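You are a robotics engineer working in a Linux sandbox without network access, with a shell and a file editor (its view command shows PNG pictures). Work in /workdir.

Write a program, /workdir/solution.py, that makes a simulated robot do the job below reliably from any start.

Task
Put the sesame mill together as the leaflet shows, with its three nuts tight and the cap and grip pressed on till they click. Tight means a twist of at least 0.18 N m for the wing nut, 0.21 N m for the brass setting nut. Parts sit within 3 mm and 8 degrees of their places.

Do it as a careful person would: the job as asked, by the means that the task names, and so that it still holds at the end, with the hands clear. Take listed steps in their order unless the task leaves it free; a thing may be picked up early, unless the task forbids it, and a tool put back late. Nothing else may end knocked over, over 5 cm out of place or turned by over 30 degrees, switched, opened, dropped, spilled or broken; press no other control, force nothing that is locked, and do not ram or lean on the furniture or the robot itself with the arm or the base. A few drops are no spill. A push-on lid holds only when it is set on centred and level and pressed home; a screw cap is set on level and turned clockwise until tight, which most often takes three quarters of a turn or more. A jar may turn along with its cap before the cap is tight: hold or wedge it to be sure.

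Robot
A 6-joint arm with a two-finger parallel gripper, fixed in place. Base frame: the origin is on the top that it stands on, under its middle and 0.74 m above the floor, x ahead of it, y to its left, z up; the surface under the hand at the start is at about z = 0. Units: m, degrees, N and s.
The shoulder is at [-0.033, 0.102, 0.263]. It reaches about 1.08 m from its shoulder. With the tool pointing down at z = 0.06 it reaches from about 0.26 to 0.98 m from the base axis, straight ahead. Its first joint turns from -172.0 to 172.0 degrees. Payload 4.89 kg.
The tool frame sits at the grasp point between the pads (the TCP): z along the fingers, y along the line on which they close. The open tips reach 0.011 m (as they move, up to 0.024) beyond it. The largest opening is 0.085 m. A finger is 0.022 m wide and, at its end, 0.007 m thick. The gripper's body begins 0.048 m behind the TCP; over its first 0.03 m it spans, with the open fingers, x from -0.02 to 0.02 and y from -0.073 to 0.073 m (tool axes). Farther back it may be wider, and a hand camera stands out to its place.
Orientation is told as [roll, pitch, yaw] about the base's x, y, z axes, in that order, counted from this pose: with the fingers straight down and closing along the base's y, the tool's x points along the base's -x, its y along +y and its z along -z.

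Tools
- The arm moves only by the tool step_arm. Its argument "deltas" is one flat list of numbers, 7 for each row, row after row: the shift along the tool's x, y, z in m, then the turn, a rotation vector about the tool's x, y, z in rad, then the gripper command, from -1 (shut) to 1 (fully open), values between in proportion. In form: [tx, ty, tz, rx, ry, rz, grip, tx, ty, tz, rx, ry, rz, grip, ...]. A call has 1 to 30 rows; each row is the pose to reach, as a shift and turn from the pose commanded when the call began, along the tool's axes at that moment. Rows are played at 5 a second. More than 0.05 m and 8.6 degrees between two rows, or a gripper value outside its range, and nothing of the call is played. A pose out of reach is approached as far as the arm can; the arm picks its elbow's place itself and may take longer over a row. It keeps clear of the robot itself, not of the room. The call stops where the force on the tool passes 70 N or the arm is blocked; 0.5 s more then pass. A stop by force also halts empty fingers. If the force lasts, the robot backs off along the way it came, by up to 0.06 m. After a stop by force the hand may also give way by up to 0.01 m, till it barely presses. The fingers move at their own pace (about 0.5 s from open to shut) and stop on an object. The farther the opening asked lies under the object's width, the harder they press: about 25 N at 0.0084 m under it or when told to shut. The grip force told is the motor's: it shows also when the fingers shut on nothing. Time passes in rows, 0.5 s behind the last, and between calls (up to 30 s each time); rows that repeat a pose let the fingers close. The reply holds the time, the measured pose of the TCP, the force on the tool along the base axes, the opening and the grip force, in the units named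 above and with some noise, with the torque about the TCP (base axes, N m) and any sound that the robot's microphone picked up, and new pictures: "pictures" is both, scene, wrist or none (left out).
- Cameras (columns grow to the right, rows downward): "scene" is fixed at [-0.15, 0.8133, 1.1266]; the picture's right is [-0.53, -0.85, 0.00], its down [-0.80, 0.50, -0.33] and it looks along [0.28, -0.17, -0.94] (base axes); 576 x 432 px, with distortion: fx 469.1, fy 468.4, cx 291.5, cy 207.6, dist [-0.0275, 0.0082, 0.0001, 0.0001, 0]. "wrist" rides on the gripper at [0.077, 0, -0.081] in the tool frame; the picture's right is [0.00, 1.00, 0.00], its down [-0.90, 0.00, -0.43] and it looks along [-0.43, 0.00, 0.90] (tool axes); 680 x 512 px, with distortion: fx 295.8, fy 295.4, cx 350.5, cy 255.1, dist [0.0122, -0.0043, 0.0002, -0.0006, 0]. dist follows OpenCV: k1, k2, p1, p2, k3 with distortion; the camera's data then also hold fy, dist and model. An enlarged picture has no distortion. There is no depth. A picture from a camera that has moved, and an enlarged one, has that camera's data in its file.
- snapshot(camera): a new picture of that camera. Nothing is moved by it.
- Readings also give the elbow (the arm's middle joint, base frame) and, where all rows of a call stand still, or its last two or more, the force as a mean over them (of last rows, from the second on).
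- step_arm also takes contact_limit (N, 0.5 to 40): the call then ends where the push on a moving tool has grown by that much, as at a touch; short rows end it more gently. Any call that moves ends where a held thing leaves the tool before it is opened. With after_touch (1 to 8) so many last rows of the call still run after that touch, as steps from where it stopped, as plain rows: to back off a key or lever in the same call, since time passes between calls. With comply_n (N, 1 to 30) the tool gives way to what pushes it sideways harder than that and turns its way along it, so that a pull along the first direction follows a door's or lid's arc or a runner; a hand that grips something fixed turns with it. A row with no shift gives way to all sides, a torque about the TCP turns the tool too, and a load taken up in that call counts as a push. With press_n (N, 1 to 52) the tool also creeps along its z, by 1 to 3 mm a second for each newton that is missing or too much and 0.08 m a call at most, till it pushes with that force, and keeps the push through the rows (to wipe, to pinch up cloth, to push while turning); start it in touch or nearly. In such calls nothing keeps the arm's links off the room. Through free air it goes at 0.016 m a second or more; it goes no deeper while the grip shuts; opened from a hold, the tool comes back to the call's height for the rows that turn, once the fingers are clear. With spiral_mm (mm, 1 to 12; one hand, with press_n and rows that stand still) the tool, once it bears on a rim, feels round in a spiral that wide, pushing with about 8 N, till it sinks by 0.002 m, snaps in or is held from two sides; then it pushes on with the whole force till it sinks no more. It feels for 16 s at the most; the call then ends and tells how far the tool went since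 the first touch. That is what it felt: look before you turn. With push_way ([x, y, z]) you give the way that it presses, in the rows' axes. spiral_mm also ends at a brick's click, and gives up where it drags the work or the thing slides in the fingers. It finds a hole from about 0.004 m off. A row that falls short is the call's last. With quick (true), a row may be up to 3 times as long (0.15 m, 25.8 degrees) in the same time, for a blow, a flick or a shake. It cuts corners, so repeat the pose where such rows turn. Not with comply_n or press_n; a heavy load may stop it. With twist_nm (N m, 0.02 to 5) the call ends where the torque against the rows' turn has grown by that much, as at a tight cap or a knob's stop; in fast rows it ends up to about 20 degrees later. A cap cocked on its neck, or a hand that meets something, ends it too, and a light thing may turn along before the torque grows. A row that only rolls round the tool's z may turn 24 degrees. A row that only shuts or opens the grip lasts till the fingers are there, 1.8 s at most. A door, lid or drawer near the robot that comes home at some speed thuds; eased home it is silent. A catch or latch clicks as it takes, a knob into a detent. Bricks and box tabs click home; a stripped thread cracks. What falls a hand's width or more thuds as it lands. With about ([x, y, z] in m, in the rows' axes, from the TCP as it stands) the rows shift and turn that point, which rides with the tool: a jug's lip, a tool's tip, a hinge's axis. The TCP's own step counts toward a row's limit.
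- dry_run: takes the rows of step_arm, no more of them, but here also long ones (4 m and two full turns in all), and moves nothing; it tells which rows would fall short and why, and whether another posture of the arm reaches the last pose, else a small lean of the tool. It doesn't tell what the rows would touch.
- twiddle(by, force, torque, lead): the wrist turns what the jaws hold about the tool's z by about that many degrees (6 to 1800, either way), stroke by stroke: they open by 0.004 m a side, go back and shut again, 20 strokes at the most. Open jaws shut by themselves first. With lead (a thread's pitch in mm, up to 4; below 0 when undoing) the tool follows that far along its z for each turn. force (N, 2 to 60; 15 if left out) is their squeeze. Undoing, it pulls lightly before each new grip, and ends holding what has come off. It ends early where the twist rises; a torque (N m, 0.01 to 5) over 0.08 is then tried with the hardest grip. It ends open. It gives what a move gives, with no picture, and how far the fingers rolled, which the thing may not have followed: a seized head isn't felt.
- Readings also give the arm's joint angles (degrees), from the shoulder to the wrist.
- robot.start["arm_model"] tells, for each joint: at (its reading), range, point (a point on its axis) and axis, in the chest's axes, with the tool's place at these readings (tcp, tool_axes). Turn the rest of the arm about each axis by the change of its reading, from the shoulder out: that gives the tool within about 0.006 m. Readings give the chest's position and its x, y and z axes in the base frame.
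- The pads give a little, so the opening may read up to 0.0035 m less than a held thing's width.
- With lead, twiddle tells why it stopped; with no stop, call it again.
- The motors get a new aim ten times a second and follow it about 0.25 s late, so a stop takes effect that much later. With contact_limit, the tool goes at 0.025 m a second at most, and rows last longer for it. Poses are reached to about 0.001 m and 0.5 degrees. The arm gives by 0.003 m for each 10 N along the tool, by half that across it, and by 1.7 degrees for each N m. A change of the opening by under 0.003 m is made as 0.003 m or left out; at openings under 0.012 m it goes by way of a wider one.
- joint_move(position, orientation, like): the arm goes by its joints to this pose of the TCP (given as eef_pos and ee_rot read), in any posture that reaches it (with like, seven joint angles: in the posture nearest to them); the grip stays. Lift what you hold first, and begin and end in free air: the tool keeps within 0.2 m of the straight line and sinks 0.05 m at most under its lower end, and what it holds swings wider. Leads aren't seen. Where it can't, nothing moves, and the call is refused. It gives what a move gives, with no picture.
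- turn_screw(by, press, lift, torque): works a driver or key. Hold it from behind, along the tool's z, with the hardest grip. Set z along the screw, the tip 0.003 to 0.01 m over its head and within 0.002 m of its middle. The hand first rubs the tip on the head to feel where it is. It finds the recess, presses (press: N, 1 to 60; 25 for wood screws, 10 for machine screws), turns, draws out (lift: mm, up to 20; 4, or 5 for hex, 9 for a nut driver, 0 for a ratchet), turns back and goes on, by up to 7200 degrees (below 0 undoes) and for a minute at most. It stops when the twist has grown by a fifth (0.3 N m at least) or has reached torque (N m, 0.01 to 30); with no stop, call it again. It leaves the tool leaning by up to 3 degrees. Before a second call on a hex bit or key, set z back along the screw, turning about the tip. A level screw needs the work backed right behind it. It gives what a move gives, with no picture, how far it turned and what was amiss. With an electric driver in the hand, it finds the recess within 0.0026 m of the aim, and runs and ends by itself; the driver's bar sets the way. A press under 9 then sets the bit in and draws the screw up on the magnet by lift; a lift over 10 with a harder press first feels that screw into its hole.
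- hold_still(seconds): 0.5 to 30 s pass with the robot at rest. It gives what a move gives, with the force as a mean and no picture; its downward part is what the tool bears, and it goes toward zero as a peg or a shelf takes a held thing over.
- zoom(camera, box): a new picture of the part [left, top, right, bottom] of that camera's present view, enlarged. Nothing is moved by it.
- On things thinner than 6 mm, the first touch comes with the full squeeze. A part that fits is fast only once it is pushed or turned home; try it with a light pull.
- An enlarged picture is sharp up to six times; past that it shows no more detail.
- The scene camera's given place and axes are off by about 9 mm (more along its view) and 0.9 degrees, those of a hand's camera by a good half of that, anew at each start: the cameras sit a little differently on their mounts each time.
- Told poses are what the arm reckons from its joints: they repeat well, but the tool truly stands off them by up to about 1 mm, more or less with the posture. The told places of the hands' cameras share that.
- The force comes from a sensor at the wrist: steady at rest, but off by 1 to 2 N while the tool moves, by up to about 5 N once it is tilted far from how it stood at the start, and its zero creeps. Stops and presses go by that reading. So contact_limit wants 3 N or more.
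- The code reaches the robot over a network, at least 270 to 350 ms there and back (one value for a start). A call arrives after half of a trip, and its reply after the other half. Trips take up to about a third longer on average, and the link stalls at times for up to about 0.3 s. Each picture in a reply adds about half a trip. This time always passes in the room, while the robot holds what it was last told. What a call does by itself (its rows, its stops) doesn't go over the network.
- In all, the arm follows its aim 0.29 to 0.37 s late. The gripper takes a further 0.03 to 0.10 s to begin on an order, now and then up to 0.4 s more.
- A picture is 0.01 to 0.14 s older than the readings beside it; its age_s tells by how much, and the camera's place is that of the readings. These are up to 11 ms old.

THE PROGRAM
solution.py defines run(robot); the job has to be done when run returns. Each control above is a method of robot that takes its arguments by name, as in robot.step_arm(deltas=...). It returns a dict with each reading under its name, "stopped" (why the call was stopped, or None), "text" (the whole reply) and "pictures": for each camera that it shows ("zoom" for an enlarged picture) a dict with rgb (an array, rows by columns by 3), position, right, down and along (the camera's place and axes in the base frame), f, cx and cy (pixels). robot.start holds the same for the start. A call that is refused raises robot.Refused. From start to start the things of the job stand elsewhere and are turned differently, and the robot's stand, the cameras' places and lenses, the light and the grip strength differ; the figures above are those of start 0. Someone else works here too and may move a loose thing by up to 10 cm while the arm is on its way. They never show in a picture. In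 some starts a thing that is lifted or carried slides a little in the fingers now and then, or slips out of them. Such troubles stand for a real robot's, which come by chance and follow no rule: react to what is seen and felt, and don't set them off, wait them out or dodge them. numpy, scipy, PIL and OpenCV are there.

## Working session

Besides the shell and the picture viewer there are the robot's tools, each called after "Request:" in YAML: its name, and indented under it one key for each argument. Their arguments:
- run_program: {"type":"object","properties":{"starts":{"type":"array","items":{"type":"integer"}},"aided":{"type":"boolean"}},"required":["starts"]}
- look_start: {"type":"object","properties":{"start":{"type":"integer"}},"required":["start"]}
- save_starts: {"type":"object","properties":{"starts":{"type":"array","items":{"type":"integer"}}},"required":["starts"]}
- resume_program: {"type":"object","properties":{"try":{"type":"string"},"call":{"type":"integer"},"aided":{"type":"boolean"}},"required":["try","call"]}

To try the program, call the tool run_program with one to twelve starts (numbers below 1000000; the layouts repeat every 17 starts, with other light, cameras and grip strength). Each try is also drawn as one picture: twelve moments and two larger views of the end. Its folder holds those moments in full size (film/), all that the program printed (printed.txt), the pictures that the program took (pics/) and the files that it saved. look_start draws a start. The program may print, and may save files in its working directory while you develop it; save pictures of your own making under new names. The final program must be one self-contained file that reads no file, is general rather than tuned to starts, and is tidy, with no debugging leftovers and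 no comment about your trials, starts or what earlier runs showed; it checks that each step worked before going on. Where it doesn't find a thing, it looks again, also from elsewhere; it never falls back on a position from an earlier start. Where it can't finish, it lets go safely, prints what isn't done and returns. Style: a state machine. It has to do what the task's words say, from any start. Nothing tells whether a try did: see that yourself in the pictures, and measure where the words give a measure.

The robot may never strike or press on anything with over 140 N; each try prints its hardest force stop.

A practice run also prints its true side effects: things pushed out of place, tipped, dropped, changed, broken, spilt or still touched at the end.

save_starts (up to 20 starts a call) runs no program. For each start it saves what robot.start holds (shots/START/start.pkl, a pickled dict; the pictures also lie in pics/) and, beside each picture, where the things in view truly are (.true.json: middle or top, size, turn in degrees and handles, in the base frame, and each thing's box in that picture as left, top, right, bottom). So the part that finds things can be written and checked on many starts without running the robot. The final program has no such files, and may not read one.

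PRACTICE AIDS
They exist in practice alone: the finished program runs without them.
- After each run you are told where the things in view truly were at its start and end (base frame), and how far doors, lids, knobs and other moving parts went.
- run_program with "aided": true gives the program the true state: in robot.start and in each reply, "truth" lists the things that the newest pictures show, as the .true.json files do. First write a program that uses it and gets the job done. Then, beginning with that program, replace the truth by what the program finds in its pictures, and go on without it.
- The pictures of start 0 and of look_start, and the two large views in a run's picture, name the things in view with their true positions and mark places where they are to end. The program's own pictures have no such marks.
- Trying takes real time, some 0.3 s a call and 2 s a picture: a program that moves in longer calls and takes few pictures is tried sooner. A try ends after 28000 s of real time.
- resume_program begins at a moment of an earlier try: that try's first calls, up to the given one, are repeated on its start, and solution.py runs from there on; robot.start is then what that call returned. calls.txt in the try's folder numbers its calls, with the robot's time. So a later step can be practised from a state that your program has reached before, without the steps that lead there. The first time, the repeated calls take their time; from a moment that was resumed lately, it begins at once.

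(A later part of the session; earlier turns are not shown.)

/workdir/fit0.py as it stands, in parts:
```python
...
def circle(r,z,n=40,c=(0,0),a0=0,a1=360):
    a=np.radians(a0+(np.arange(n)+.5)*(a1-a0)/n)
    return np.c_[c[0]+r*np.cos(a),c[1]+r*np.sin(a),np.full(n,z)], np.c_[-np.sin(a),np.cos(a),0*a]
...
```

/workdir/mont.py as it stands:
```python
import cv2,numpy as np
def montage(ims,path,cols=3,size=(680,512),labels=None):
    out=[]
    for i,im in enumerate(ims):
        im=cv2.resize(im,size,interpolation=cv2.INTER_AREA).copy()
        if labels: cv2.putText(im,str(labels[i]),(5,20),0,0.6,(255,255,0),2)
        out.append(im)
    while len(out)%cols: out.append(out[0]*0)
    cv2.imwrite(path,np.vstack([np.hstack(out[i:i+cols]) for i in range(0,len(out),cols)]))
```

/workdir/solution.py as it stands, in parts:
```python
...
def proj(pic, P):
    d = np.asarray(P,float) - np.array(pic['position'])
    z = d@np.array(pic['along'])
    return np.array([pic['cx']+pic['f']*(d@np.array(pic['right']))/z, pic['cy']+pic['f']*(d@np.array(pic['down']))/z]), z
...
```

View /workdir/tmp/a.png

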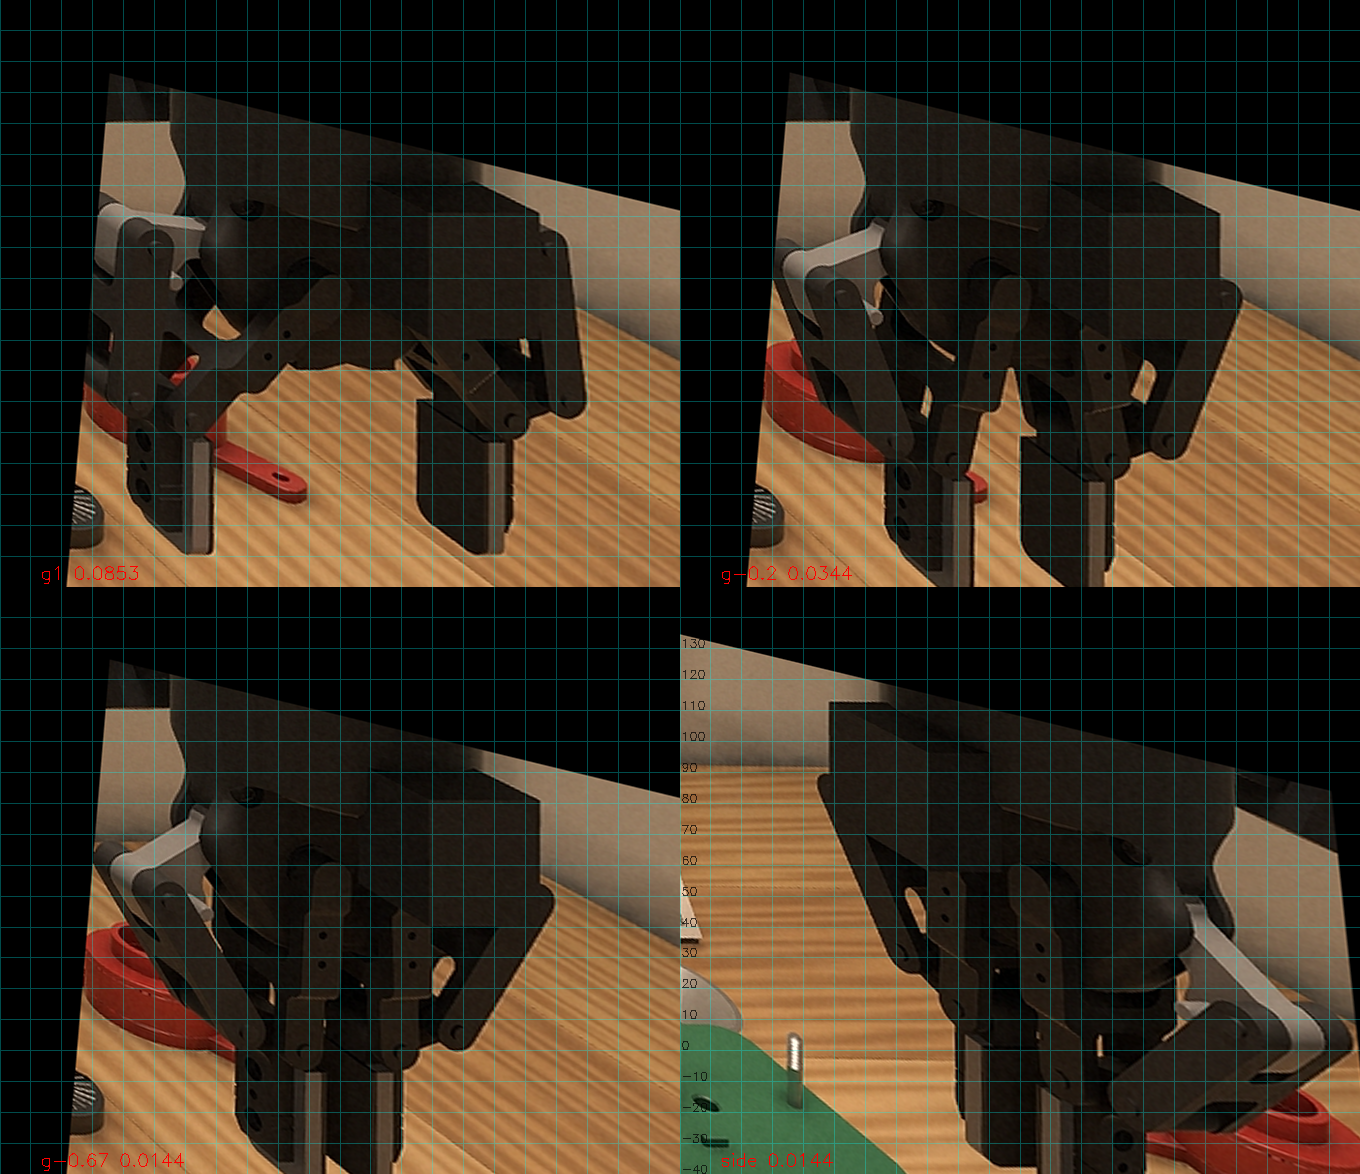

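```bash
mkdir -p /workdir/src; cd /workdir/src; cat > a_geom.py <<'EOF'
"""Puts the sesame mill together as its leaflet shows.

Lengths are in mm and angles in degrees. A pose is a 4 x 4 matrix in the robot's base frame.
"""
import cv2
import numpy as np
from scipy.optimize import least_squares
from scipy.spatial.transform import Rotation

# ---------------------------------------------------------------- poses

UP = np.array([0.0, 0.0, 1.0])
FINGERS_DOWN = np.diag([-1.0, 1.0, -1.0, 1.0])


def shift(x=0.0, y=0.0, z=0.0):
    pose = np.eye(4)
    pose[:3, 3] = x, y, z
    return pose


def turn(x=0.0, y=0.0, z=0.0):
    """The pose turned by this rotation vector."""
    pose = np.eye(4)
    pose[:3, :3] = cv2.Rodrigues(np.radians([x, y, z], dtype=float))[0]
    return pose


def upright(x, y, z=0.0, yaw=0.0):
    return shift(x, y, z) @ turn(z=yaw)


def inverse(pose):
    back = np.eye(4)
    back[:3, :3] = pose[:3, :3].T
    back[:3, 3] = -pose[:3, :3].T @ pose[:3, 3]
    return back


def carry(pose, points):
    return np.asarray(points, float) @ pose[:3, :3].T + pose[:3, 3]


def turn_vector(pose):
    return np.degrees(Rotation.from_matrix(pose[:3, :3]).as_rotvec())


def yaw_of(pose):
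    return np.degrees(np.arctan2(pose[1, 0], pose[0, 0]))


def tilt_of(pose):
    return np.degrees(np.arccos(np.clip(pose[2, 2], -1, 1)))


def wrap(angle, period=360.0):
    return (angle + period / 2) % period - period / 2


def heading(angle):
    return np.array([np.cos(np.radians(angle)), np.sin(np.radians(angle)), 0.0])


def bearing(vector):
    return np.degrees(np.arctan2(vector[1], vector[0]))


def length(vector):
    return np.linalg.norm(vector, axis=-1)


def apart(one, other):
    """Level distance between two poses."""
    return length(one[:2, 3] - other[:2, 3])


# ---------------------------------------------------------------- shapes

def oblong(x0, x1, y0, y1):
    return [(x0, y0), (x1, y0), (x1, y1), (x0, y1)]


def hexagon(across_flats):
    return [tuple(heading(30 + 60 * k)[:2] * across_flats / np.sqrt(3)) for k in range(6)]


class Shape:
    """A thing's solid, and the edges that show in a picture of it, in its own frame (z up from its foot).

    period is the turn about z after which it looks the same; 0 for a round thing.
    """

    def __init__(self, pitch, period=0):
        self.pitch, self.period = pitch, period
        self.points, self.tangents = np.zeros((0, 3)), np.zeros((0, 3))
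        self.lathes, self.blocks, self.walls = [], [], []
        self._cloud = None

    def _add(self, points, tangents):
        self.points, self.tangents = np.vstack([self.points, points]), np.vstack([self.tangents, tangents])
        return self

    def ring(self, radius, z, at=(0, 0), span=(0, 360)):
        count = max(int(np.radians(span[1] - span[0]) * radius / self.pitch), int((span[1] - span[0]) / 30), 2)
        angle = np.radians(span[0] + (np.arange(count) + 0.5) * (span[1] - span[0]) / count)
        cos, sin = np.cos(angle), np.sin(angle)
        return self._add(np.c_[at[0] + radius * cos, at[1] + radius * sin, z + 0 * cos], np.c_[-sin, cos, 0 * cos])

    def line(self, start, end):
        start, span = np.array(start, float), np.subtract(end, start)
        count = max(round(length(span) / self.pitch), 2)
        along = (np.arange(count)[:, None] + 0.5) / count
        return self._add(start + span * along, np.tile(span / length(span), (count, 1)))

    def outline(self, corners, z):
        for start, end in zip(corners, corners[1:] + corners[:1]):
            self.line((*start, z), (*end, z))
        return self

    def lathe(self, profile, at=(0, 0), bore=0.0, silhouette=True):
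        """A turned solid; profile lists (radius, z) from the foot up, bore is a radius or such a list."""
        radii, heights = np.array(profile, float).T
        bores = np.array([(bore, 0)] if np.isscalar(bore) else bore, float).T
        self.lathes.append((np.array(at, float), radii, heights, bores))
        for (r0, z0), (r1, z1) in zip(profile, profile[1:]):
            if silhouette and z1 - z0 > 1:
                count = max(round((z1 - z0) / self.pitch), 2)
                for part in (np.arange(count) + 0.5) / count:
                    self.walls.append((*at, r0 + (r1 - r0) * part, z0 + (z1 - z0) * part, (r1 - r0) / (z1 - z0)))
        return self

    def block(self, x0, x1, y0, y1, z0, z1):
        self.blocks.append((np.array([x0 + x1, y0 + y1, z0 + z1]) / 2, np.abs([x1 - x0, y1 - y0, z1 - z0]) / 2))
        return self

    def contains(self, points, skin=0.0):
        """Which points lie in the solid, at least skin under its surface."""
        inside = np.zeros(points.shape[:-1], bool)
        z = points[..., 2]
        for at, radii, heights, bores in self.lathes:
            radius = np.hypot(points[..., 0] - at[0], points[..., 1] - at[1])
            bore = np.interp(z, bores[1], bores[0])
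            inside |= ((z > heights[0] + skin) & (z < heights[-1] - skin)
                       & (radius < np.interp(z, heights, radii) - skin) & ((radius > bore + skin) | (bore == 0)))
        for middle, half in self.blocks:
            inside |= (np.abs(points - middle) < half - skin).all(-1)
        return inside

    def edges(self, eye):
        """Points and directions of the fixed edges, and of the round walls' outlines as seen from eye."""
        if not self.walls:
            return self.points, self.tangents
        x, y, radius, z, slope = np.array(self.walls).T
        cos = (radius + slope * (eye[2] - z)) / np.maximum(np.hypot(eye[0] - x, eye[1] - y), 1e-6)
        shown = np.abs(cos) < 0.95
        points, tangents = [self.points], [self.tangents]
        for side in (-1, 1):
            angle = np.arctan2(eye[1] - y, eye[0] - x) + side * np.arccos(np.clip(cos, -1, 1))
            points.append(np.c_[x + radius * np.cos(angle), y + radius * np.sin(angle), z][shown])
            tangents.append(np.c_[slope * np.cos(angle), slope * np.sin(angle), np.ones_like(z)][shown])
        return np.vstack(points), np.vstack(tangents)

    @property
    def cloud(self):
        """Points all over the surface, for measuring clearances."""
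        if self._cloud is None:
            points = []
            for at, radii, heights, _ in self.lathes:
                for z in np.linspace(heights[0], heights[-1], int((heights[-1] - heights[0]) / 6) + 2):
                    radius = np.interp(z, heights, radii)
                    angles = np.linspace(0, 360, max(int(1.3 * radius), 8), endpoint=False)
                    points += [heading(angle) * radius + (*at, z) for angle in angles]
            for middle, half in self.blocks:
                axes = [np.linspace(-size, size, int(size / 3) + 2) for size in half]
                grid = np.stack(np.meshgrid(*axes), -1).reshape(-1, 3)
                points += list(grid[(np.abs(grid) > half - 1e-6).any(1)] + middle)
            self._cloud = np.array(points)
        return self._cloud

    def distance(self, points):
        """Least distance from the points to the blocks of this shape; below 0 inside one."""
        least = np.inf
        for middle, half in self.blocks:
            out = np.abs(points - middle) - half
            least = np.min(length(np.maximum(out, 0)) + np.minimum(out.max(1), 0), initial=least)
        return least


# The mill's frame lies on the table under the axle; the drawer goes in along +x.
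PLATE_TOP, DECK_TOP, STUD_TOP, AXLE_TOP = 8.0, 54.0, 90.0, 168.5
STUD_OFFSET, CRANK_THROW = 64.0, 72.0


def mill_shape():
    shape = Shape(3.0, 360)
    shape.block(-49.5, 58, -82, 82, 46, DECK_TOP).block(-120, 64, -60, 60, 0, PLATE_TOP)
    shape.lathe([(4, DECK_TOP), (4, AXLE_TOP)], silhouette=False).ring(3.1, AXLE_TOP)
    shape.line((-49.3, -64, 53.6), (-49.3, 64, 53.6)).line((57.8, -64, 53.6), (57.8, 64, 53.6))
    shape.line((-119.8, -58, 7.7), (-119.8, 58, 7.7))
    for side in (-1, 1):
        shape.block(-48, 56, 27 * side, 42 * side, PLATE_TOP, 46)
        shape.lathe([(3, DECK_TOP), (3, STUD_TOP)], at=(0, STUD_OFFSET * side), silhouette=False)
        shape.ring(4.75, 53.4, at=(0, 19 * side)).ring(2.2, STUD_TOP, at=(0, STUD_OFFSET * side))
        shape.line((-32, 81.9 * side, 53.6), (40, 81.9 * side, 53.6))
        shape.line((-118, 59.8 * side, 7.7), (-55, 59.8 * side, 7.7))
    return shape


def ring_shape(radius, bore, height, pitch=1.2):
    shape = Shape(pitch).lathe([(radius, 0), (radius, height)], bore=bore)
    return shape.ring(radius - 0.2, height - 0.1).ring(bore + 0.5, height - 0.2).ring(radius - 0.1, 0.1)


def drawer_shape():
    """Its frame lies under the middle of the box, with the handle toward -x."""
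    shape = Shape(2.5, 360).block(-48, 48, -26, 26, 0, 4).block(-72, -48, -7, 7, 10, 31)
    for side in (-1, 1):
        shape.block(-48, 48, 22 * side, 26 * side, 0, 34).block(44 * side, 48 * side, -26, 26, 0, 34)
        shape.line((-45, 25.6 * side, 33.4), (45, 25.6 * side, 33.4))
        shape.line((-41, 22.2 * side, 33.4), (41, 22.2 * side, 33.4))
        shape.line((47.6 * side, -23, 33.4), (47.6 * side, 23, 33.4))
        shape.line((44.2 * side, -19, 33.4), (44.2 * side, 19, 33.4))
        shape.line((-70, 6.7 * side, 30.5), (-50, 6.7 * side, 30.5))
        shape.line((-46, 25.8 * side, 0.3), (46, 25.8 * side, 0.3))
    return shape.line((-71.6, -5, 30.5), (-71.6, 5, 30.5))


def disc_shape():
    """Its flats face along y."""
    shape = Shape(1.8, 180).lathe([(25, 0), (25, 11.8)], bore=8.7, silhouette=False).ring(8.9, 11.8)
    for side in (-1, 1):
        shape.block(20 * side, 26 * side, -10, 10, 0, 11.8)
        shape.ring(27.8, 11.8, span=(90 + 90 * side - 60, 90 + 90 * side + 60))
        shape.line((-12, 24.9 * side, 11.8), (12, 24.9 * side, 11.8))
        for angle in (54, 126):
            shape.line(heading(angle) * 11 * side + 11.8 * UP, heading(angle) * 26 * side + 11.8 * UP)
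    return shape


def runner_shape():
    """Two flats of its hexagon face along x."""
    shape = Shape(1.6, 60).lathe([(28, 0), (28, 12)]).lathe([(10, 12), (10, 54)])
    shape.lathe([(7, 54), (7, 67)], bore=4.4, silhouette=False)
    shape.ring(27.8, 11.9).ring(9.8, 53.9).ring(4.7, 66.9).outline(hexagon(13.7), 66.9)
    for k in range(6):
        shape.ring(3.7, 11.9, at=heading(60 * k)[:2] * 15)
    return shape


def housing_shape():
    """Its ears lie along x."""
    shape = Shape(2.5, 180).lathe([(35, 0), (35, 31)], bore=[(30, 26), (18, 26.1)])
    shape.lathe([(22, 31), (22, 44)], bore=18).ring(21.8, 43.9).ring(18.2, 43.9).ring(34.8, 30.8)
    for side in (-1, 1):
        shape.block(35 * side, 75 * side, -11, 11, 0, 8).ring(3.8, 7.8, at=(STUD_OFFSET * side, 0))
        shape.line((74.8 * side, -5, 7.8), (74.8 * side, 5, 7.8))
        for edge in (-10.8, 10.8):
            shape.line((37 * side, edge, 7.8), (68 * side, edge, 7.8))
    return shape


def wing_nut_shape():
    """Its wings lie along x."""
    shape = Shape(0.9, 180).lathe([(7, 0), (7, 11)], bore=3.3).ring(6.8, 11).ring(3.9, 11)
    for side in (-1, 1):
        shape.block(6 * side, 12 * side, -1.7, 1.7, 3, 11).block(11 * side, 17 * side, -1.7, 1.7, 9, 19)
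        shape.outline(oblong(11.4 * side, 16.2 * side, -1.5, 1.5), 19)
        for edge in (-1.6, 1.6):
            shape.line((7.2 * side, edge, 11.6), (11.2 * side, edge, 18.6))
    return shape


def hopper_shape():
    shape = Shape(3.0).lathe([(25.5, 0), (25.5, 12), (45, 32)], bore=[(22.7, 12), (42, 32)], silhouette=False)
    return shape.ring(45, 32).ring(42, 32).ring(22.7, 12)


def crank_shape():
    """Its frame lies under the hub, with the arm along +x."""
    end = (CRANK_THROW, 0)
    shape = Shape(1.6, 360).lathe([(14, 0), (14, 12)], bore=8).block(13, 63, -7, 7, 2, 10)
    shape.lathe([(10.5, 0), (10.5, 12)], at=end).lathe([(3.8, 12), (3.8, 24)], at=end, silhouette=False)
    shape.ring(13.8, 11.9).ring(10.3, 11.9, at=end).outline(hexagon(15.3), 11.9)
    return shape.line((15, -6.6, 9.6), (61, -6.6, 9.6)).line((15, 6.6, 9.6), (61, 6.6, 9.6))


def cap_shape():
    return Shape(1.0).lathe([(8, 0), (8, 9), (7.4, 13.5), (4, 16)]).ring(4, 16).ring(7.9, 9).ring(7.9, 0.1)


def grip_shape():
    shape = Shape(1.5).lathe([(11, 0), (11, 11), (13.5, 22), (13.5, 28), (10, 34)])
    return shape.ring(10, 34).ring(13.5, 25).ring(10.9, 0.1)


MILL = mill_shape()
SHAPES = {
    'drawer': drawer_shape(), 'bush': ring_shape(8, 4.3, 13), 'disc': disc_shape(), 'runner': runner_shape(),
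    'housing': housing_shape(), 'spacer': ring_shape(8, 3.3, 12), 'wing nut': wing_nut_shape(),
    'hopper': hopper_shape(), 'crank': crank_shape(), 'collar': ring_shape(11, 4.4, 8),
    'nut': ring_shape(15.9, 4.4, 14, 1.8), 'cap': cap_shape(), 'grip': grip_shape()}


def tip_reach(gap):
    """How far the fingertips stand beyond the TCP at this opening."""
    return np.sqrt(57.15 ** 2 - (gap / 2 - 6) ** 2) - 32.85


def hand_shape(gap, whole=True):
    """The fingers at this opening in the tool frame; whole adds the body, the camera and the wrist."""
    shape, tip, half = Shape(3.0), tip_reach(gap), gap / 2
    for side in (-1, 1):
        shape.block(-11, 11, half * side, (half + 7.5) * side, tip - 38, tip)
        shape.block(-11, 11, half * side, (half + 14) * side, tip - 38, tip - 12)
        shape.block(-19, 19, half * side, (half + 31) * side, tip - 62, tip - 36)
        shape.block(-20, 20, 8 * side, (63 + gap / 8.5) * side, -95, -40)
    if whole:
        shape.block(-38, 38, -38, 38, -150, -55).block(-62, 0, -22, 22, -150, -85)
        shape.block(38, 102, -24, 24, -125, -62).block(-55, 55, -55, 55, -300, -150)
    return shape

EOF
cat > b_vision.py <<'EOF'

# ---------------------------------------------------------------- seeing

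CAMERA_MOUNT = shift(76.9, 0, -81.8) @ turn(y=-25.47) @ turn(z=90)
CAMERA_SIZE, CAMERA_CENTRE, CAMERA_FOCAL = np.array([680, 512]), np.array([350.5, 255.1]), 295.8


def camera_pose(picture):
    pose = shift(*np.multiply(picture['position'], 1000))
    axes = np.array([picture['right'], picture['down'], picture['along']], float).T
    pose[:3, :3] = Rotation.from_matrix(axes).as_matrix()
    return pose


class View:
    """A picture from the hand's camera, with the pose of the tool and the opening at that moment."""

    def __init__(self, picture, tool_position, gap, mount):
        self.rgb, self.gap, self.mount = picture['rgb'], gap, mount
        self.focal, self.centre = picture['f'], np.array([picture['cx'], picture['cy']])
        self.tool = camera_pose(picture) @ inverse(CAMERA_MOUNT)
        self.tool[:3, 3] = tool_position
        self.size = np.array(self.rgb.shape[1::-1])
        self.image = cv2.GaussianBlur(np.log(self.rgb.astype(np.float32) + 20), (0, 0), 0.8)
        self._fields = {}

    @property
    def camera(self):
        return self.tool @ self.mount

    def project(self, points, mount=None):
        local = carry(inverse(self.tool @ (self.mount if mount is None else mount)), points)
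        return local[..., :2] / np.maximum(local[..., 2:], 1.0) * self.focal + self.centre

    def scale(self, point):
        """Pixels to the mm at this point."""
        return self.focal / max(carry(inverse(self.camera), point)[2], 20.0)

    def frames(self, pixels, border=3):
        return ((pixels > border) & (pixels < self.size - 1 - border)).all(-1)

    def hidden(self, points, solids):
        """Which points lie out of the picture, or behind the fingers or one of the (shape, pose) solids."""
        rays = self.camera[:3, 3] - points
        steps = np.r_[np.arange(1, 12), np.arange(12, 40, 2), np.arange(40, 260, 4)]
        steps = np.minimum(steps[None, :], 0.9 * length(rays)[:, None])
        samples = points[:, None] + (rays / length(rays)[:, None])[:, None] * steps[..., None]
        hidden = ~self.frames(self.project(points))
        for shape, pose in [(hand_shape(self.gap, whole=False), self.tool), *solids]:
            local = carry(inverse(pose), samples)
            low, high = shape.bounds
            near = ((local > low) & (local < high)).all(-1)
            inside = np.zeros_like(near)
            inside[near] = shape.contains(local[near], 0.45)
            hidden |= inside.any(1)
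        return hidden

    def edges(self, shape, pose, solids=()):
        """The shape's edge points that show here (own frame), and their unit normals in the picture."""
        points, tangents = shape.edges(carry(inverse(pose), self.camera[:3, 3]))
        shown = ~self.hidden(carry(pose, points), [(shape, pose), *solids])
        points, tangents = points[shown], tangents[shown]
        along = self.project(carry(pose, points + 0.1 * tangents)) - self.project(carry(pose, points))
        return points, along[:, ::-1] * (-1, 1) / (length(along)[:, None] + 1e-9)

    def field(self, blur):
        blur = round(max(blur, 0.5) * 2) / 2
        if blur not in self._fields:
            self._fields[blur] = edge_field(self.image, blur)
        return self._fields[blur]

    def nearest_edges(self, pixels, normals, reach):
        """For each pixel the best edge within reach along its normal: how far off it is, and its strength."""
        offsets = np.arange(-np.ceil(reach) - 1.5, np.ceil(reach) + 1.6, 0.5)
        along = normals[:, ::-1] * (-1, 1)
        grid = (pixels[:, None, None] + normals[:, None, None] * offsets[None, :, None, None]
                + along[:, None, None] * np.array([-1.5, 0, 1.5])[None, None, :, None])
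        grid = grid.reshape(len(pixels), -1, 2).astype(np.float32)
        values = cv2.remap(self.image, grid[..., 0], grid[..., 1], cv2.INTER_CUBIC, borderMode=cv2.BORDER_REPLICATE)
        values = values.reshape(len(pixels), len(offsets), 3, 3).mean(2)
        slope = length(values[:, 2:] - values[:, :-2])
        before, here, after, offsets = slope[:, :-2], slope[:, 1:-1], slope[:, 2:], offsets[2:-2]
        peaks = np.where((here >= before) & (here > after), here, 0)
        best = np.argmax(np.sqrt(peaks) * np.exp(-0.8 * (offsets / reach) ** 2), 1)
        rows = np.arange(len(pixels))
        a, b, c = before[rows, best], here[rows, best], after[rows, best]
        return offsets[best] + np.clip(0.25 * (a - c) / np.minimum(a - 2 * b + c, -1e-9), -0.5, 0.5), peaks[rows, best]

    def colours(self, points):
        pixels = np.round(self.project(points)).astype(int).clip(0, self.size - 1)
        return self.rgb[pixels[:, 1], pixels[:, 0]].astype(float)


def edge_field(image, blur):
    """For each pixel, how surely an edge runs there, times the cosine and sine of twice its normal's angle."""
    dx = cv2.Sobel(image, cv2.CV_32F, 1, 0, scale=1 / 8)
    dy = cv2.Sobel(image, cv2.CV_32F, 0, 1, scale=1 / 8)
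    xx, yy, xy = (np.einsum('ijk,ijk->ij', a, b) for a, b in ((dx, dx), (dy, dy), (dx, dy)))
    field = np.dstack([xx - yy, 2 * xy]) / (xx + yy + 0.05 ** 2)[..., None]
    return cv2.GaussianBlur(field, (0, 0), blur)


def doubled(normals):
    return np.c_[normals[:, 0] ** 2 - normals[:, 1] ** 2, 2 * normals[:, 0] * normals[:, 1]]


def scan(views, shape, pose, reach, turns=(0,), solids=(), axes=None):
    """The pose whose edges match best on a grid of shifts along two axes (level ones if left out) and of turns."""
    axes = np.eye(3)[:2] if axes is None else np.array(axes)
    step = max(reach / 16, 0.4)
    grid = np.arange(-reach, reach + step / 2, step)
    shifts = np.stack(np.meshgrid(grid, grid), -1).reshape(-1, 2) @ axes
    best, best_score = pose, -np.inf
    for angle in turns:
        turned, total, count = pose @ turn(z=angle), np.zeros(len(shifts)), 0
        for view in views:
            points, normals = view.edges(shape, turned, solids)
            pixels = view.project(carry(turned, points)[None] + shifts[:, None]).astype(np.float32)
            if len(points):
                field = view.field(0.6 * step * view.scale(pose[:3, 3]))
                found = cv2.remap(field, pixels[..., 0], pixels[..., 1], cv2.INTER_LINEAR)
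                total, count = total + np.einsum('ijk,jk->i', found, doubled(normals)), count + len(points)
        if total.max() / max(count, 30) > best_score:
            best, best_score = shift(*shifts[total.argmax()]) @ turned, total.max() / max(count, 30)
    return best


def refine(views, shape, model, leeway, reaches=(1.5, 0.8, 0.5), solids=()):
    """Fits a model's numbers to the shape's edges, and tells the share of edge points that then lie on an edge.

    model(numbers) gives the shape's pose and the camera's mount (None: as it is); the numbers start at 0
    and are expected to stay within their leeway.
    """
    numbers, leeway, share = np.zeros(len(leeway)), np.array(leeway, float), 0.0
    for reach in reaches:
        pose, mount = model(numbers)
        pairs, expected = [], 0
        for view in views:
            points, normals = view.edges(shape, pose, solids)
            if len(points):
                pixels, scale = view.project(carry(pose, points), mount), view.scale(pose[:3, 3])
                offsets, strength = view.nearest_edges(pixels, normals, max(reach * scale, 1.5))
                good, spread = strength > 0.025, max(reach * scale / 3, 0.5)
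                targets = pixels + normals * offsets[:, None]
                pairs.append((view, points[good], targets[good], normals[good] / spread))
                expected += len(points)
        if sum(len(pair[1]) for pair in pairs) < 12:
            return numbers, 0.0

        def misses(trial):
            pose, mount = model(trial)
            return np.concatenate([((view.project(carry(pose, points), mount) - targets) * normals).sum(1)
                                   for view, points, targets, normals in pairs])

        def residuals(trial):
            miss = misses(trial)
            return np.r_[np.sign(miss) * np.sqrt(np.log1p(miss ** 2)), trial / leeway]

        numbers = least_squares(residuals, numbers, max_nfev=12, xtol=1e-4, ftol=1e-4).x
        share = np.sum(np.abs(misses(numbers)) < 1.8) / expected
    return numbers, share


def fit_upright(views, shape, pose, reach=0.0, turns=(0,), solids=(), rise=0.01):
    """Where an upright thing stands near pose, and how well it matches there."""
    if reach:
        pose = scan(views, shape, pose, reach, turns, solids)

    def model(n):
        return shift(*n[:3]) @ pose @ turn(z=n[3]), None

    numbers, share = refine(views, shape, model, (3, 3, rise, 10 if shape.period else 0.01), solids=solids)
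    return model(numbers)[0], share


class Plan:
    """Pictures laid onto level planes, on a grid in the frame of origin, to search for a shape's level edges."""

    def __init__(self, views, origin, x_range, y_range, cell=1.0):
        self.views, self.origin, self.cell = views, origin, cell
        self.xs, self.ys = np.arange(*x_range, cell), np.arange(*y_range, cell)
        self._layers = {}

    def warp(self, view, image, z):
        lens = np.array([[view.focal, 0, view.centre[0]], [0, view.focal, view.centre[1]], [0, 0, 1]])
        grid = np.array([[self.cell, 0, self.xs[0]], [0, self.cell, self.ys[0]], [0, 0, z], [0, 0, 1]])
        mapping = lens @ (inverse(view.camera) @ self.origin)[:3] @ grid
        return cv2.warpPerspective(image, mapping, (len(self.xs), len(self.ys)),
                                   flags=cv2.INTER_LINEAR | cv2.WARP_INVERSE_MAP)

    def layer(self, z):
        """The edge field at this height, as a mean over the pictures that show each cell."""
        if z not in self._layers:
            total, count = 0.0, 0.0
            for view in self.views:
                shown = cv2.erode(self.warp(view, view.clear, z), np.ones((5, 5))) > 0.99
                total = total + edge_field(self.warp(view, view.image, z), 0.7) * shown[..., None]
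                count = count + shown
            self._layers[z] = total / np.maximum(count, 1)[..., None].astype(np.float32)
        return self._layers[z]

    def matches(self, shape, count, mask=None):
        """The poses where the shape's level edges match best, among the cells of mask."""
        level = (np.abs(shape.tangents[:, 2]) < 0.01) & (shape.points[:, 2] > 2)
        points, tangents = shape.points[level], shape.tangents[level]
        radius = length(points[:, :2]).max()
        half = int(radius / self.cell) + 2
        steps = int(np.ceil(np.radians(shape.period) * radius / (3 * self.cell))) or 1
        heights = np.round(points[:, 2])
        best = np.full((len(self.ys), len(self.xs)), -1.0, np.float32)
        best_yaw = np.zeros_like(best)
        layers = {z: np.pad(self.layer(z), ((half, half), (half, half), (0, 0))) for z in set(heights)}
        for yaw in np.arange(steps) * shape.period / steps:
            cells = np.round(carry(turn(z=yaw), points)[:, :2] / self.cell).astype(int) + half
            weights = (-doubled(carry(turn(z=yaw), tangents)) / len(points)).astype(np.float32)
            score = np.zeros((*best.shape, 2), np.float32)
            for (x, y), z, weight in zip(cells, heights, weights):
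                score += layers[z][y:y + best.shape[0], x:x + best.shape[1]] * weight
            score = score.sum(2)
            best_yaw[score > best] = yaw
            best = np.maximum(best, score)
        if mask is not None:
            best[~mask] = -1
        found = []
        while len(found) < count and best.max() > 0.05:
            y, x = np.unravel_index(best.argmax(), best.shape)
            found.append((self.origin @ upright(self.xs[x], self.ys[y], 0, best_yaw[y, x]), float(best[y, x])))
            cv2.circle(best, (int(x), int(y)), int(10 / self.cell), -1.0, -1)
        return found

EOF
cat > c_arm.py <<'EOF'

# ---------------------------------------------------------------- moving

FIRST_AXIS, SHOULDER_HEIGHT, WRIST_OFFSET = np.array([60.0, 0, 0]), 263.0, 133.7
WRIST_TO_TCP, WRIST_LINK, ARM_REACH = 242.0, 100.0, 817.0
FULL_OPENING, ROLL_LIMIT, TRAVEL_HEIGHT = 85.0, 168.0, 250.0


class Setback(Exception):
    """A step did not go as it should."""


def posture(tool):
    """For a pose of the tool: the first joint, the last joint and the distance from shoulder to wrist."""
    wrist = tool[:3, 3] - WRIST_TO_TCP * tool[:3, 2] - FIRST_AXIS
    first = bearing(wrist) - np.degrees(np.arcsin(min(WRIST_OFFSET / length(wrist[:2]), 1)))
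    across = heading(first + 90)
    outward = np.cross(tool[:3, 2], across)
    outward /= length(outward) + 1e-9
    stretch = length(wrist - WRIST_LINK * outward - WRIST_OFFSET * across - SHOULDER_HEIGHT * UP)
    return first, np.degrees(np.arctan2(tool[:3, 1] @ outward, -tool[:3, 0] @ outward)), stretch


def reachable(tool, spare=0.0):
    _, roll, stretch = posture(tool)
    wrist = tool[:3, 3] - WRIST_TO_TCP * tool[:3, 2] - FIRST_AXIS
    return abs(roll) < ROLL_LIMIT and stretch < ARM_REACH - 12 - spare and length(wrist[:2]) > 205


def hand_at(position, yaw, lean=0.0, toward=0.0):
    """The tool with its fingers down, or leaning so that they point toward that bearing."""
    return shift(*position) @ turn(*(heading(toward - 90) * lean)) @ turn(z=yaw) @ FINGERS_DOWN


class Arm:
    """The robot's controls, with the commanded pose kept track of."""

    def __init__(self, robot):
        self.robot, self.mount = robot, CAMERA_MOUNT
        self._read(robot.start)
        self.aim, self.opening = self.pose, self.gap

    def _read(self, reply):
        self.reply, self.stopped = reply, reply['stopped']
        self.pose = shift(*np.multiply(reply['eef_pos'], 1000))
        self.pose[:3, :3] = Rotation.from_euler('xyz', reply['ee_rot'], degrees=True).as_matrix()
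        self.pose = self.pose @ FINGERS_DOWN
        self.gap = reply['finger_gap'] * 1000
        self.force, self.torque = np.array(reply['contact_force']), np.array(reply['torque'])

    def play(self, poses, openings=None, **options):
        """One call through these poses; tells whether it ran to its end."""
        openings = [self.opening] * len(poses) if openings is None else openings
        deltas = []
        for pose, opening in zip(poses, openings):
            step = inverse(self.aim) @ pose
            deltas += [*step[:3, 3] / 1000, *np.radians(turn_vector(step)),
                       np.clip(2 * opening / FULL_OPENING - 1, -1, 1)]
        self._read(self.robot.step_arm(deltas=[float(value) for value in deltas], **options))
        self.opening = openings[-1]
        ended = self.stopped is None and 'out of reach' not in self.reply['text']
        self.aim = poses[-1] if ended and 'press_n' not in options else self.pose
        return ended

    def route(self, start, goal, step):
        """Poses on the straight way to goal; the wrist rolls the way round that its joint allows."""
        swing = np.cross(start[:3, 2], goal[:3, 2])
        swing *= np.degrees(np.arctan2(length(swing), start[:3, 2] @ goal[:3, 2])) / (length(swing) + 1e-12)
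        (first0, roll0, _), (first1, roll1, _) = posture(start), posture(goal)
        expected = roll1 - roll0 - wrap(first1 - first0)
        roll = expected + wrap(yaw_of(inverse(turn(*swing) @ start) @ goal) - expected)
        way = goal[:3, 3] - start[:3, 3]
        only_rolls = length(way) < 0.01 and length(swing) < 0.01
        turning = np.hypot(roll, length(swing)) / (20 if only_rolls else 8)
        count = int(np.ceil(max(length(way) / step, turning, 1)))
        origin = shift(*-start[:3, 3]) @ start
        return [shift(*(start[:3, 3] + way * part)) @ turn(*(swing * part)) @ origin @ turn(z=roll * part)
                for part in np.arange(1, count + 1) / count]

    def move(self, *goals, opening=None, step=45.0, rest=0, **options):
        """Goes through the goals on straight lines; tells whether it got there."""
        poses, start = [], self.aim
        for goal in goals:
            poses, start = poses + self.route(start, goal, step), goal
        poses += [start] * rest
        if opening is not None:
            self.opening = opening
        while poses:
            count = 1
            while count < min(len(poses), 30) and length(turn_vector(inverse(self.aim) @ poses[count])) < 170:
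                count += 1
            if not self.play(poses[:count], **options):
                return False
            poses = poses[count:]
        return True

    def go(self, *goals, **options):
        """A move through free air."""
        if not self.move(*goals, **options):
            raise Setback('the arm was stopped on its way: ' + str(self.stopped or 'out of reach'))
        miss = inverse(self.aim) @ self.pose
        if length(miss[:3, 3]) > 2.5 or length(turn_vector(miss)) > 1.0:
            self.wait()
            self.aim = self.pose

    def align(self, goal, tolerance=0.35):
        """Goes on correcting until the measured pose is level with goal within tolerance."""
        for _ in range(4):
            miss = goal[:3, 3] - self.pose[:3, 3]
            twist = turn_vector(goal @ inverse(self.pose))
            if length(miss[:2]) < tolerance and abs(miss[2]) < 1.0 and length(twist) < 0.4:
                return
            gain = 1.0 if length(miss) > 1.0 else 0.8
            aim = turn(*(twist if length(twist) > 0.25 else 0 * twist)) @ shift(*-self.aim[:3, 3]) @ self.aim
            self.go(shift(*(self.aim[:3, 3] + gain * miss)) @ aim, step=10, rest=1)

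    def wait(self, seconds=0.5):
        self._read(self.robot.hold_still(seconds=seconds))

    def set_opening(self, opening):
        self.play([self.aim] * 2, [opening] * 2)

    def look(self, point=None, radius=None):
        """A picture of what lies within radius of point; of the camera's whole field if they are left out."""
        low, high = np.zeros(2), CAMERA_SIZE
        if point is not None:
            local = carry(inverse(self.pose @ self.mount), point)
            depth = max(local[2], 30.0)
            half = np.minimum(max(CAMERA_FOCAL * radius / depth, 43) * CAMERA_SIZE / CAMERA_SIZE[1], CAMERA_SIZE / 2)
            middle = np.clip(local[:2] / depth * CAMERA_FOCAL + CAMERA_CENTRE, half, CAMERA_SIZE - half)
            low, high = middle - half, middle + half
        reply = self.robot.zoom(camera='wrist', box=[int(value) for value in (*low, *high)])
        return View(reply['pictures']['zoom'], self.pose[:3, 3], self.gap, self.mount)

EOF
python3 - <<'EOF'
import re
s=open('a_geom.py').read()
s=s.replace('''    @property
    def cloud(self):
        """Points all over the surface, for measuring clearances."""
        if self._cloud is None:
            points = []
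            for at, radii, heights, _ in self.lathes:
                for z in np.linspace(heights[0], heights[-1], int((heights[-1] - heights[0]) / 6) + 2):
                    radius = np.interp(z, heights, radii)
                    angles = np.linspace(0, 360, max(int(1.3 * radius), 8), endpoint=False)
                    points += [heading(angle) * radius + (*at, z) for angle in angles]
            for middle, half in self.blocks:
                axes = [np.linspace(-size, size, int(size / 3) + 2) for size in half]
                grid = np.stack(np.meshgrid(*axes), -1).reshape(-1, 3)
                points += list(grid[(np.abs(grid) > half - 1e-6).any(1)] + middle)
            self._cloud = np.array(points)
        return self._cloud
''','''    @cached_property
    def bounds(self):
        corners = [middle + side * half for middle, half in self.blocks for side in (-1, 1)]
        for at, radii, heights, _ in self.lathes:
            corners += [(*(at - radii.max()), heights[0]), (*(at + radii.max()), heights[-1])]
        return np.min(corners, 0), np.max(corners, 0)

    @cached_property
    def cloud(self):
        """Points all over the surface, for measuring clearances."""
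        points = []
        for at, radii, heights, _ in self.lathes:
            for z in np.linspace(heights[0], heights[-1], int((heights[-1] - heights[0]) / 6) + 2):
                radius = np.interp(z, heights, radii)
                angles = np.linspace(0, 360, max(int(1.3 * radius), 8), endpoint=False)
                points += [heading(angle) * radius + (*at, z) for angle in angles]
        for middle, half in self.blocks:
            axes = [np.linspace(-size, size, int(size / 3) + 2) for size in half]
            grid = np.stack(np.meshgrid(*axes), -1).reshape(-1, 3)
            points += list(grid[(np.abs(grid) > half - 1e-6).any(1)] + middle)
        return np.array(points)
''').replace("        self._cloud = None\n","").replace("import cv2\n","from functools import cached_property\n\nimport cv2\n")
open('a_geom.py','w').write(s)
s=open('b_vision.py').read()
s=s.replace('''    def project(self, points, mount=None):''','''    @cached_property
    def clear(self):
        """1 where the picture is not covered by the fingers."""
        clear = np.ones(self.rgb.shape[:2], np.float32)
        signs = np.array([(x, y, z) for x in (-1, 1) for y in (-1, 1) for z in (-1, 1)])
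        for middle, half in hand_shape(self.gap, whole=False).blocks:
            corners = self.project(carry(self.tool, middle + signs * (half + 1.5))).clip(-5000, 5000)
            cv2.fillConvexPoly(clear, cv2.convexHull(corners.astype(np.int32)), 0.0)
        return clear

    def project(self, points, mount=None):''')
open('b_vision.py','w').write(s)
EOF
cd /workdir; cat > build.sh <<'EOF'
#!/bin/bash
# usage: build.sh [extra dev files]
cd /workdir; cat src/[a-e]_*.py > core.py; cat core.py "$@" > solution.py; python3 -m py_compile solution.py
EOF
chmod +x build.sh; ./build.sh; python3 -c "
from core import *
import pickle
print(CAMERA_MOUNT.round(4))
for i in (0,1,14,25):
    s=pickle.load(open(f'shots/{i}/start.pkl','rb'))
    class R: start=s
    a=Arm(R); print(posture(a.pose), s['joint angles'], np.sqrt(425**2+392**2+2*425*392*np.cos(np.radians(s['joint angles'][3]))))
for e,r,j in (([329.3,580.4,280.4],[-1.5,59.9,178.3],[70.8,106.6,-123.9]),([234.1,570.9,128.3],[6.5,55.3,39.2],[52.8,64.4,8.1])):
    P=shift(*e);P[:3,:3]=Rotation.from_euler('xyz',r,degrees=True).as_matrix();print(posture(P@FINGERS_DOWN),j,np.sqrt(425**2+392**2+2*425*392*np.cos(np.radians(j[1]))))
print(hand_at((0,0,0),0,20,0)[:3,2])
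from mont import *
montage([pickle.load(open(f'shots/{i}/start.pkl','rb'))['pictures']['wrist']['rgb'][:,:,::-1] for i in range(20)],'tmp/a.png',5,(400,300),list(range(20)))
"
```

```text
[[  0.      -0.9028  -0.43    76.9   ]
 [  1.       0.       0.       0.    ]
 [  0.      -0.43     0.9028 -81.8   ]
 [  0.       0.       0.       1.    ]]
(np.float64(42.2807528167818), np.float64(42.18075281678179), np.float64(413.8072632260979)) [42.2, -12.1, 0.0, 119.3, 107.2, 90.0, 42.1] 413.7955619352199
(np.float64(12.56034691156562), np.float64(12.56034691156562), np.float64(548.0651854063694)) [12.5, 11.9, 0.0, 95.9, 107.8, 90.0, 12.5] 547.7577263193002
(np.float64(106.58349258569716), np.float64(106.58349258569719), np.float64(604.69257046197)) [106.6, 19.9, 0.0, 84.5, 104.4, 90.0, 106.6] 605.165105355339
(np.float64(-27.224903206789136), np.float64(-27.224903206789143), np.float64(528.3034859988825)) [-27.3, 6.7, 0.0, 99.6, 106.2, 90.0, -27.3] 527.940956541728
(np.float64(70.85619106043167), np.float64(-123.88102943993898), np.float64(489.08255729149425)) [70.8, 106.6, -123.9] 488.97610982609655
(np.float64(52.775400745039036), np.float64(8.057014367989167), np.float64(691.2720069282954)) [52.8, 64.4, 8.1] 691.5634255083336
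[ 3.42020143e-01  2.09426937e-17 -9.39692621e-01]
```

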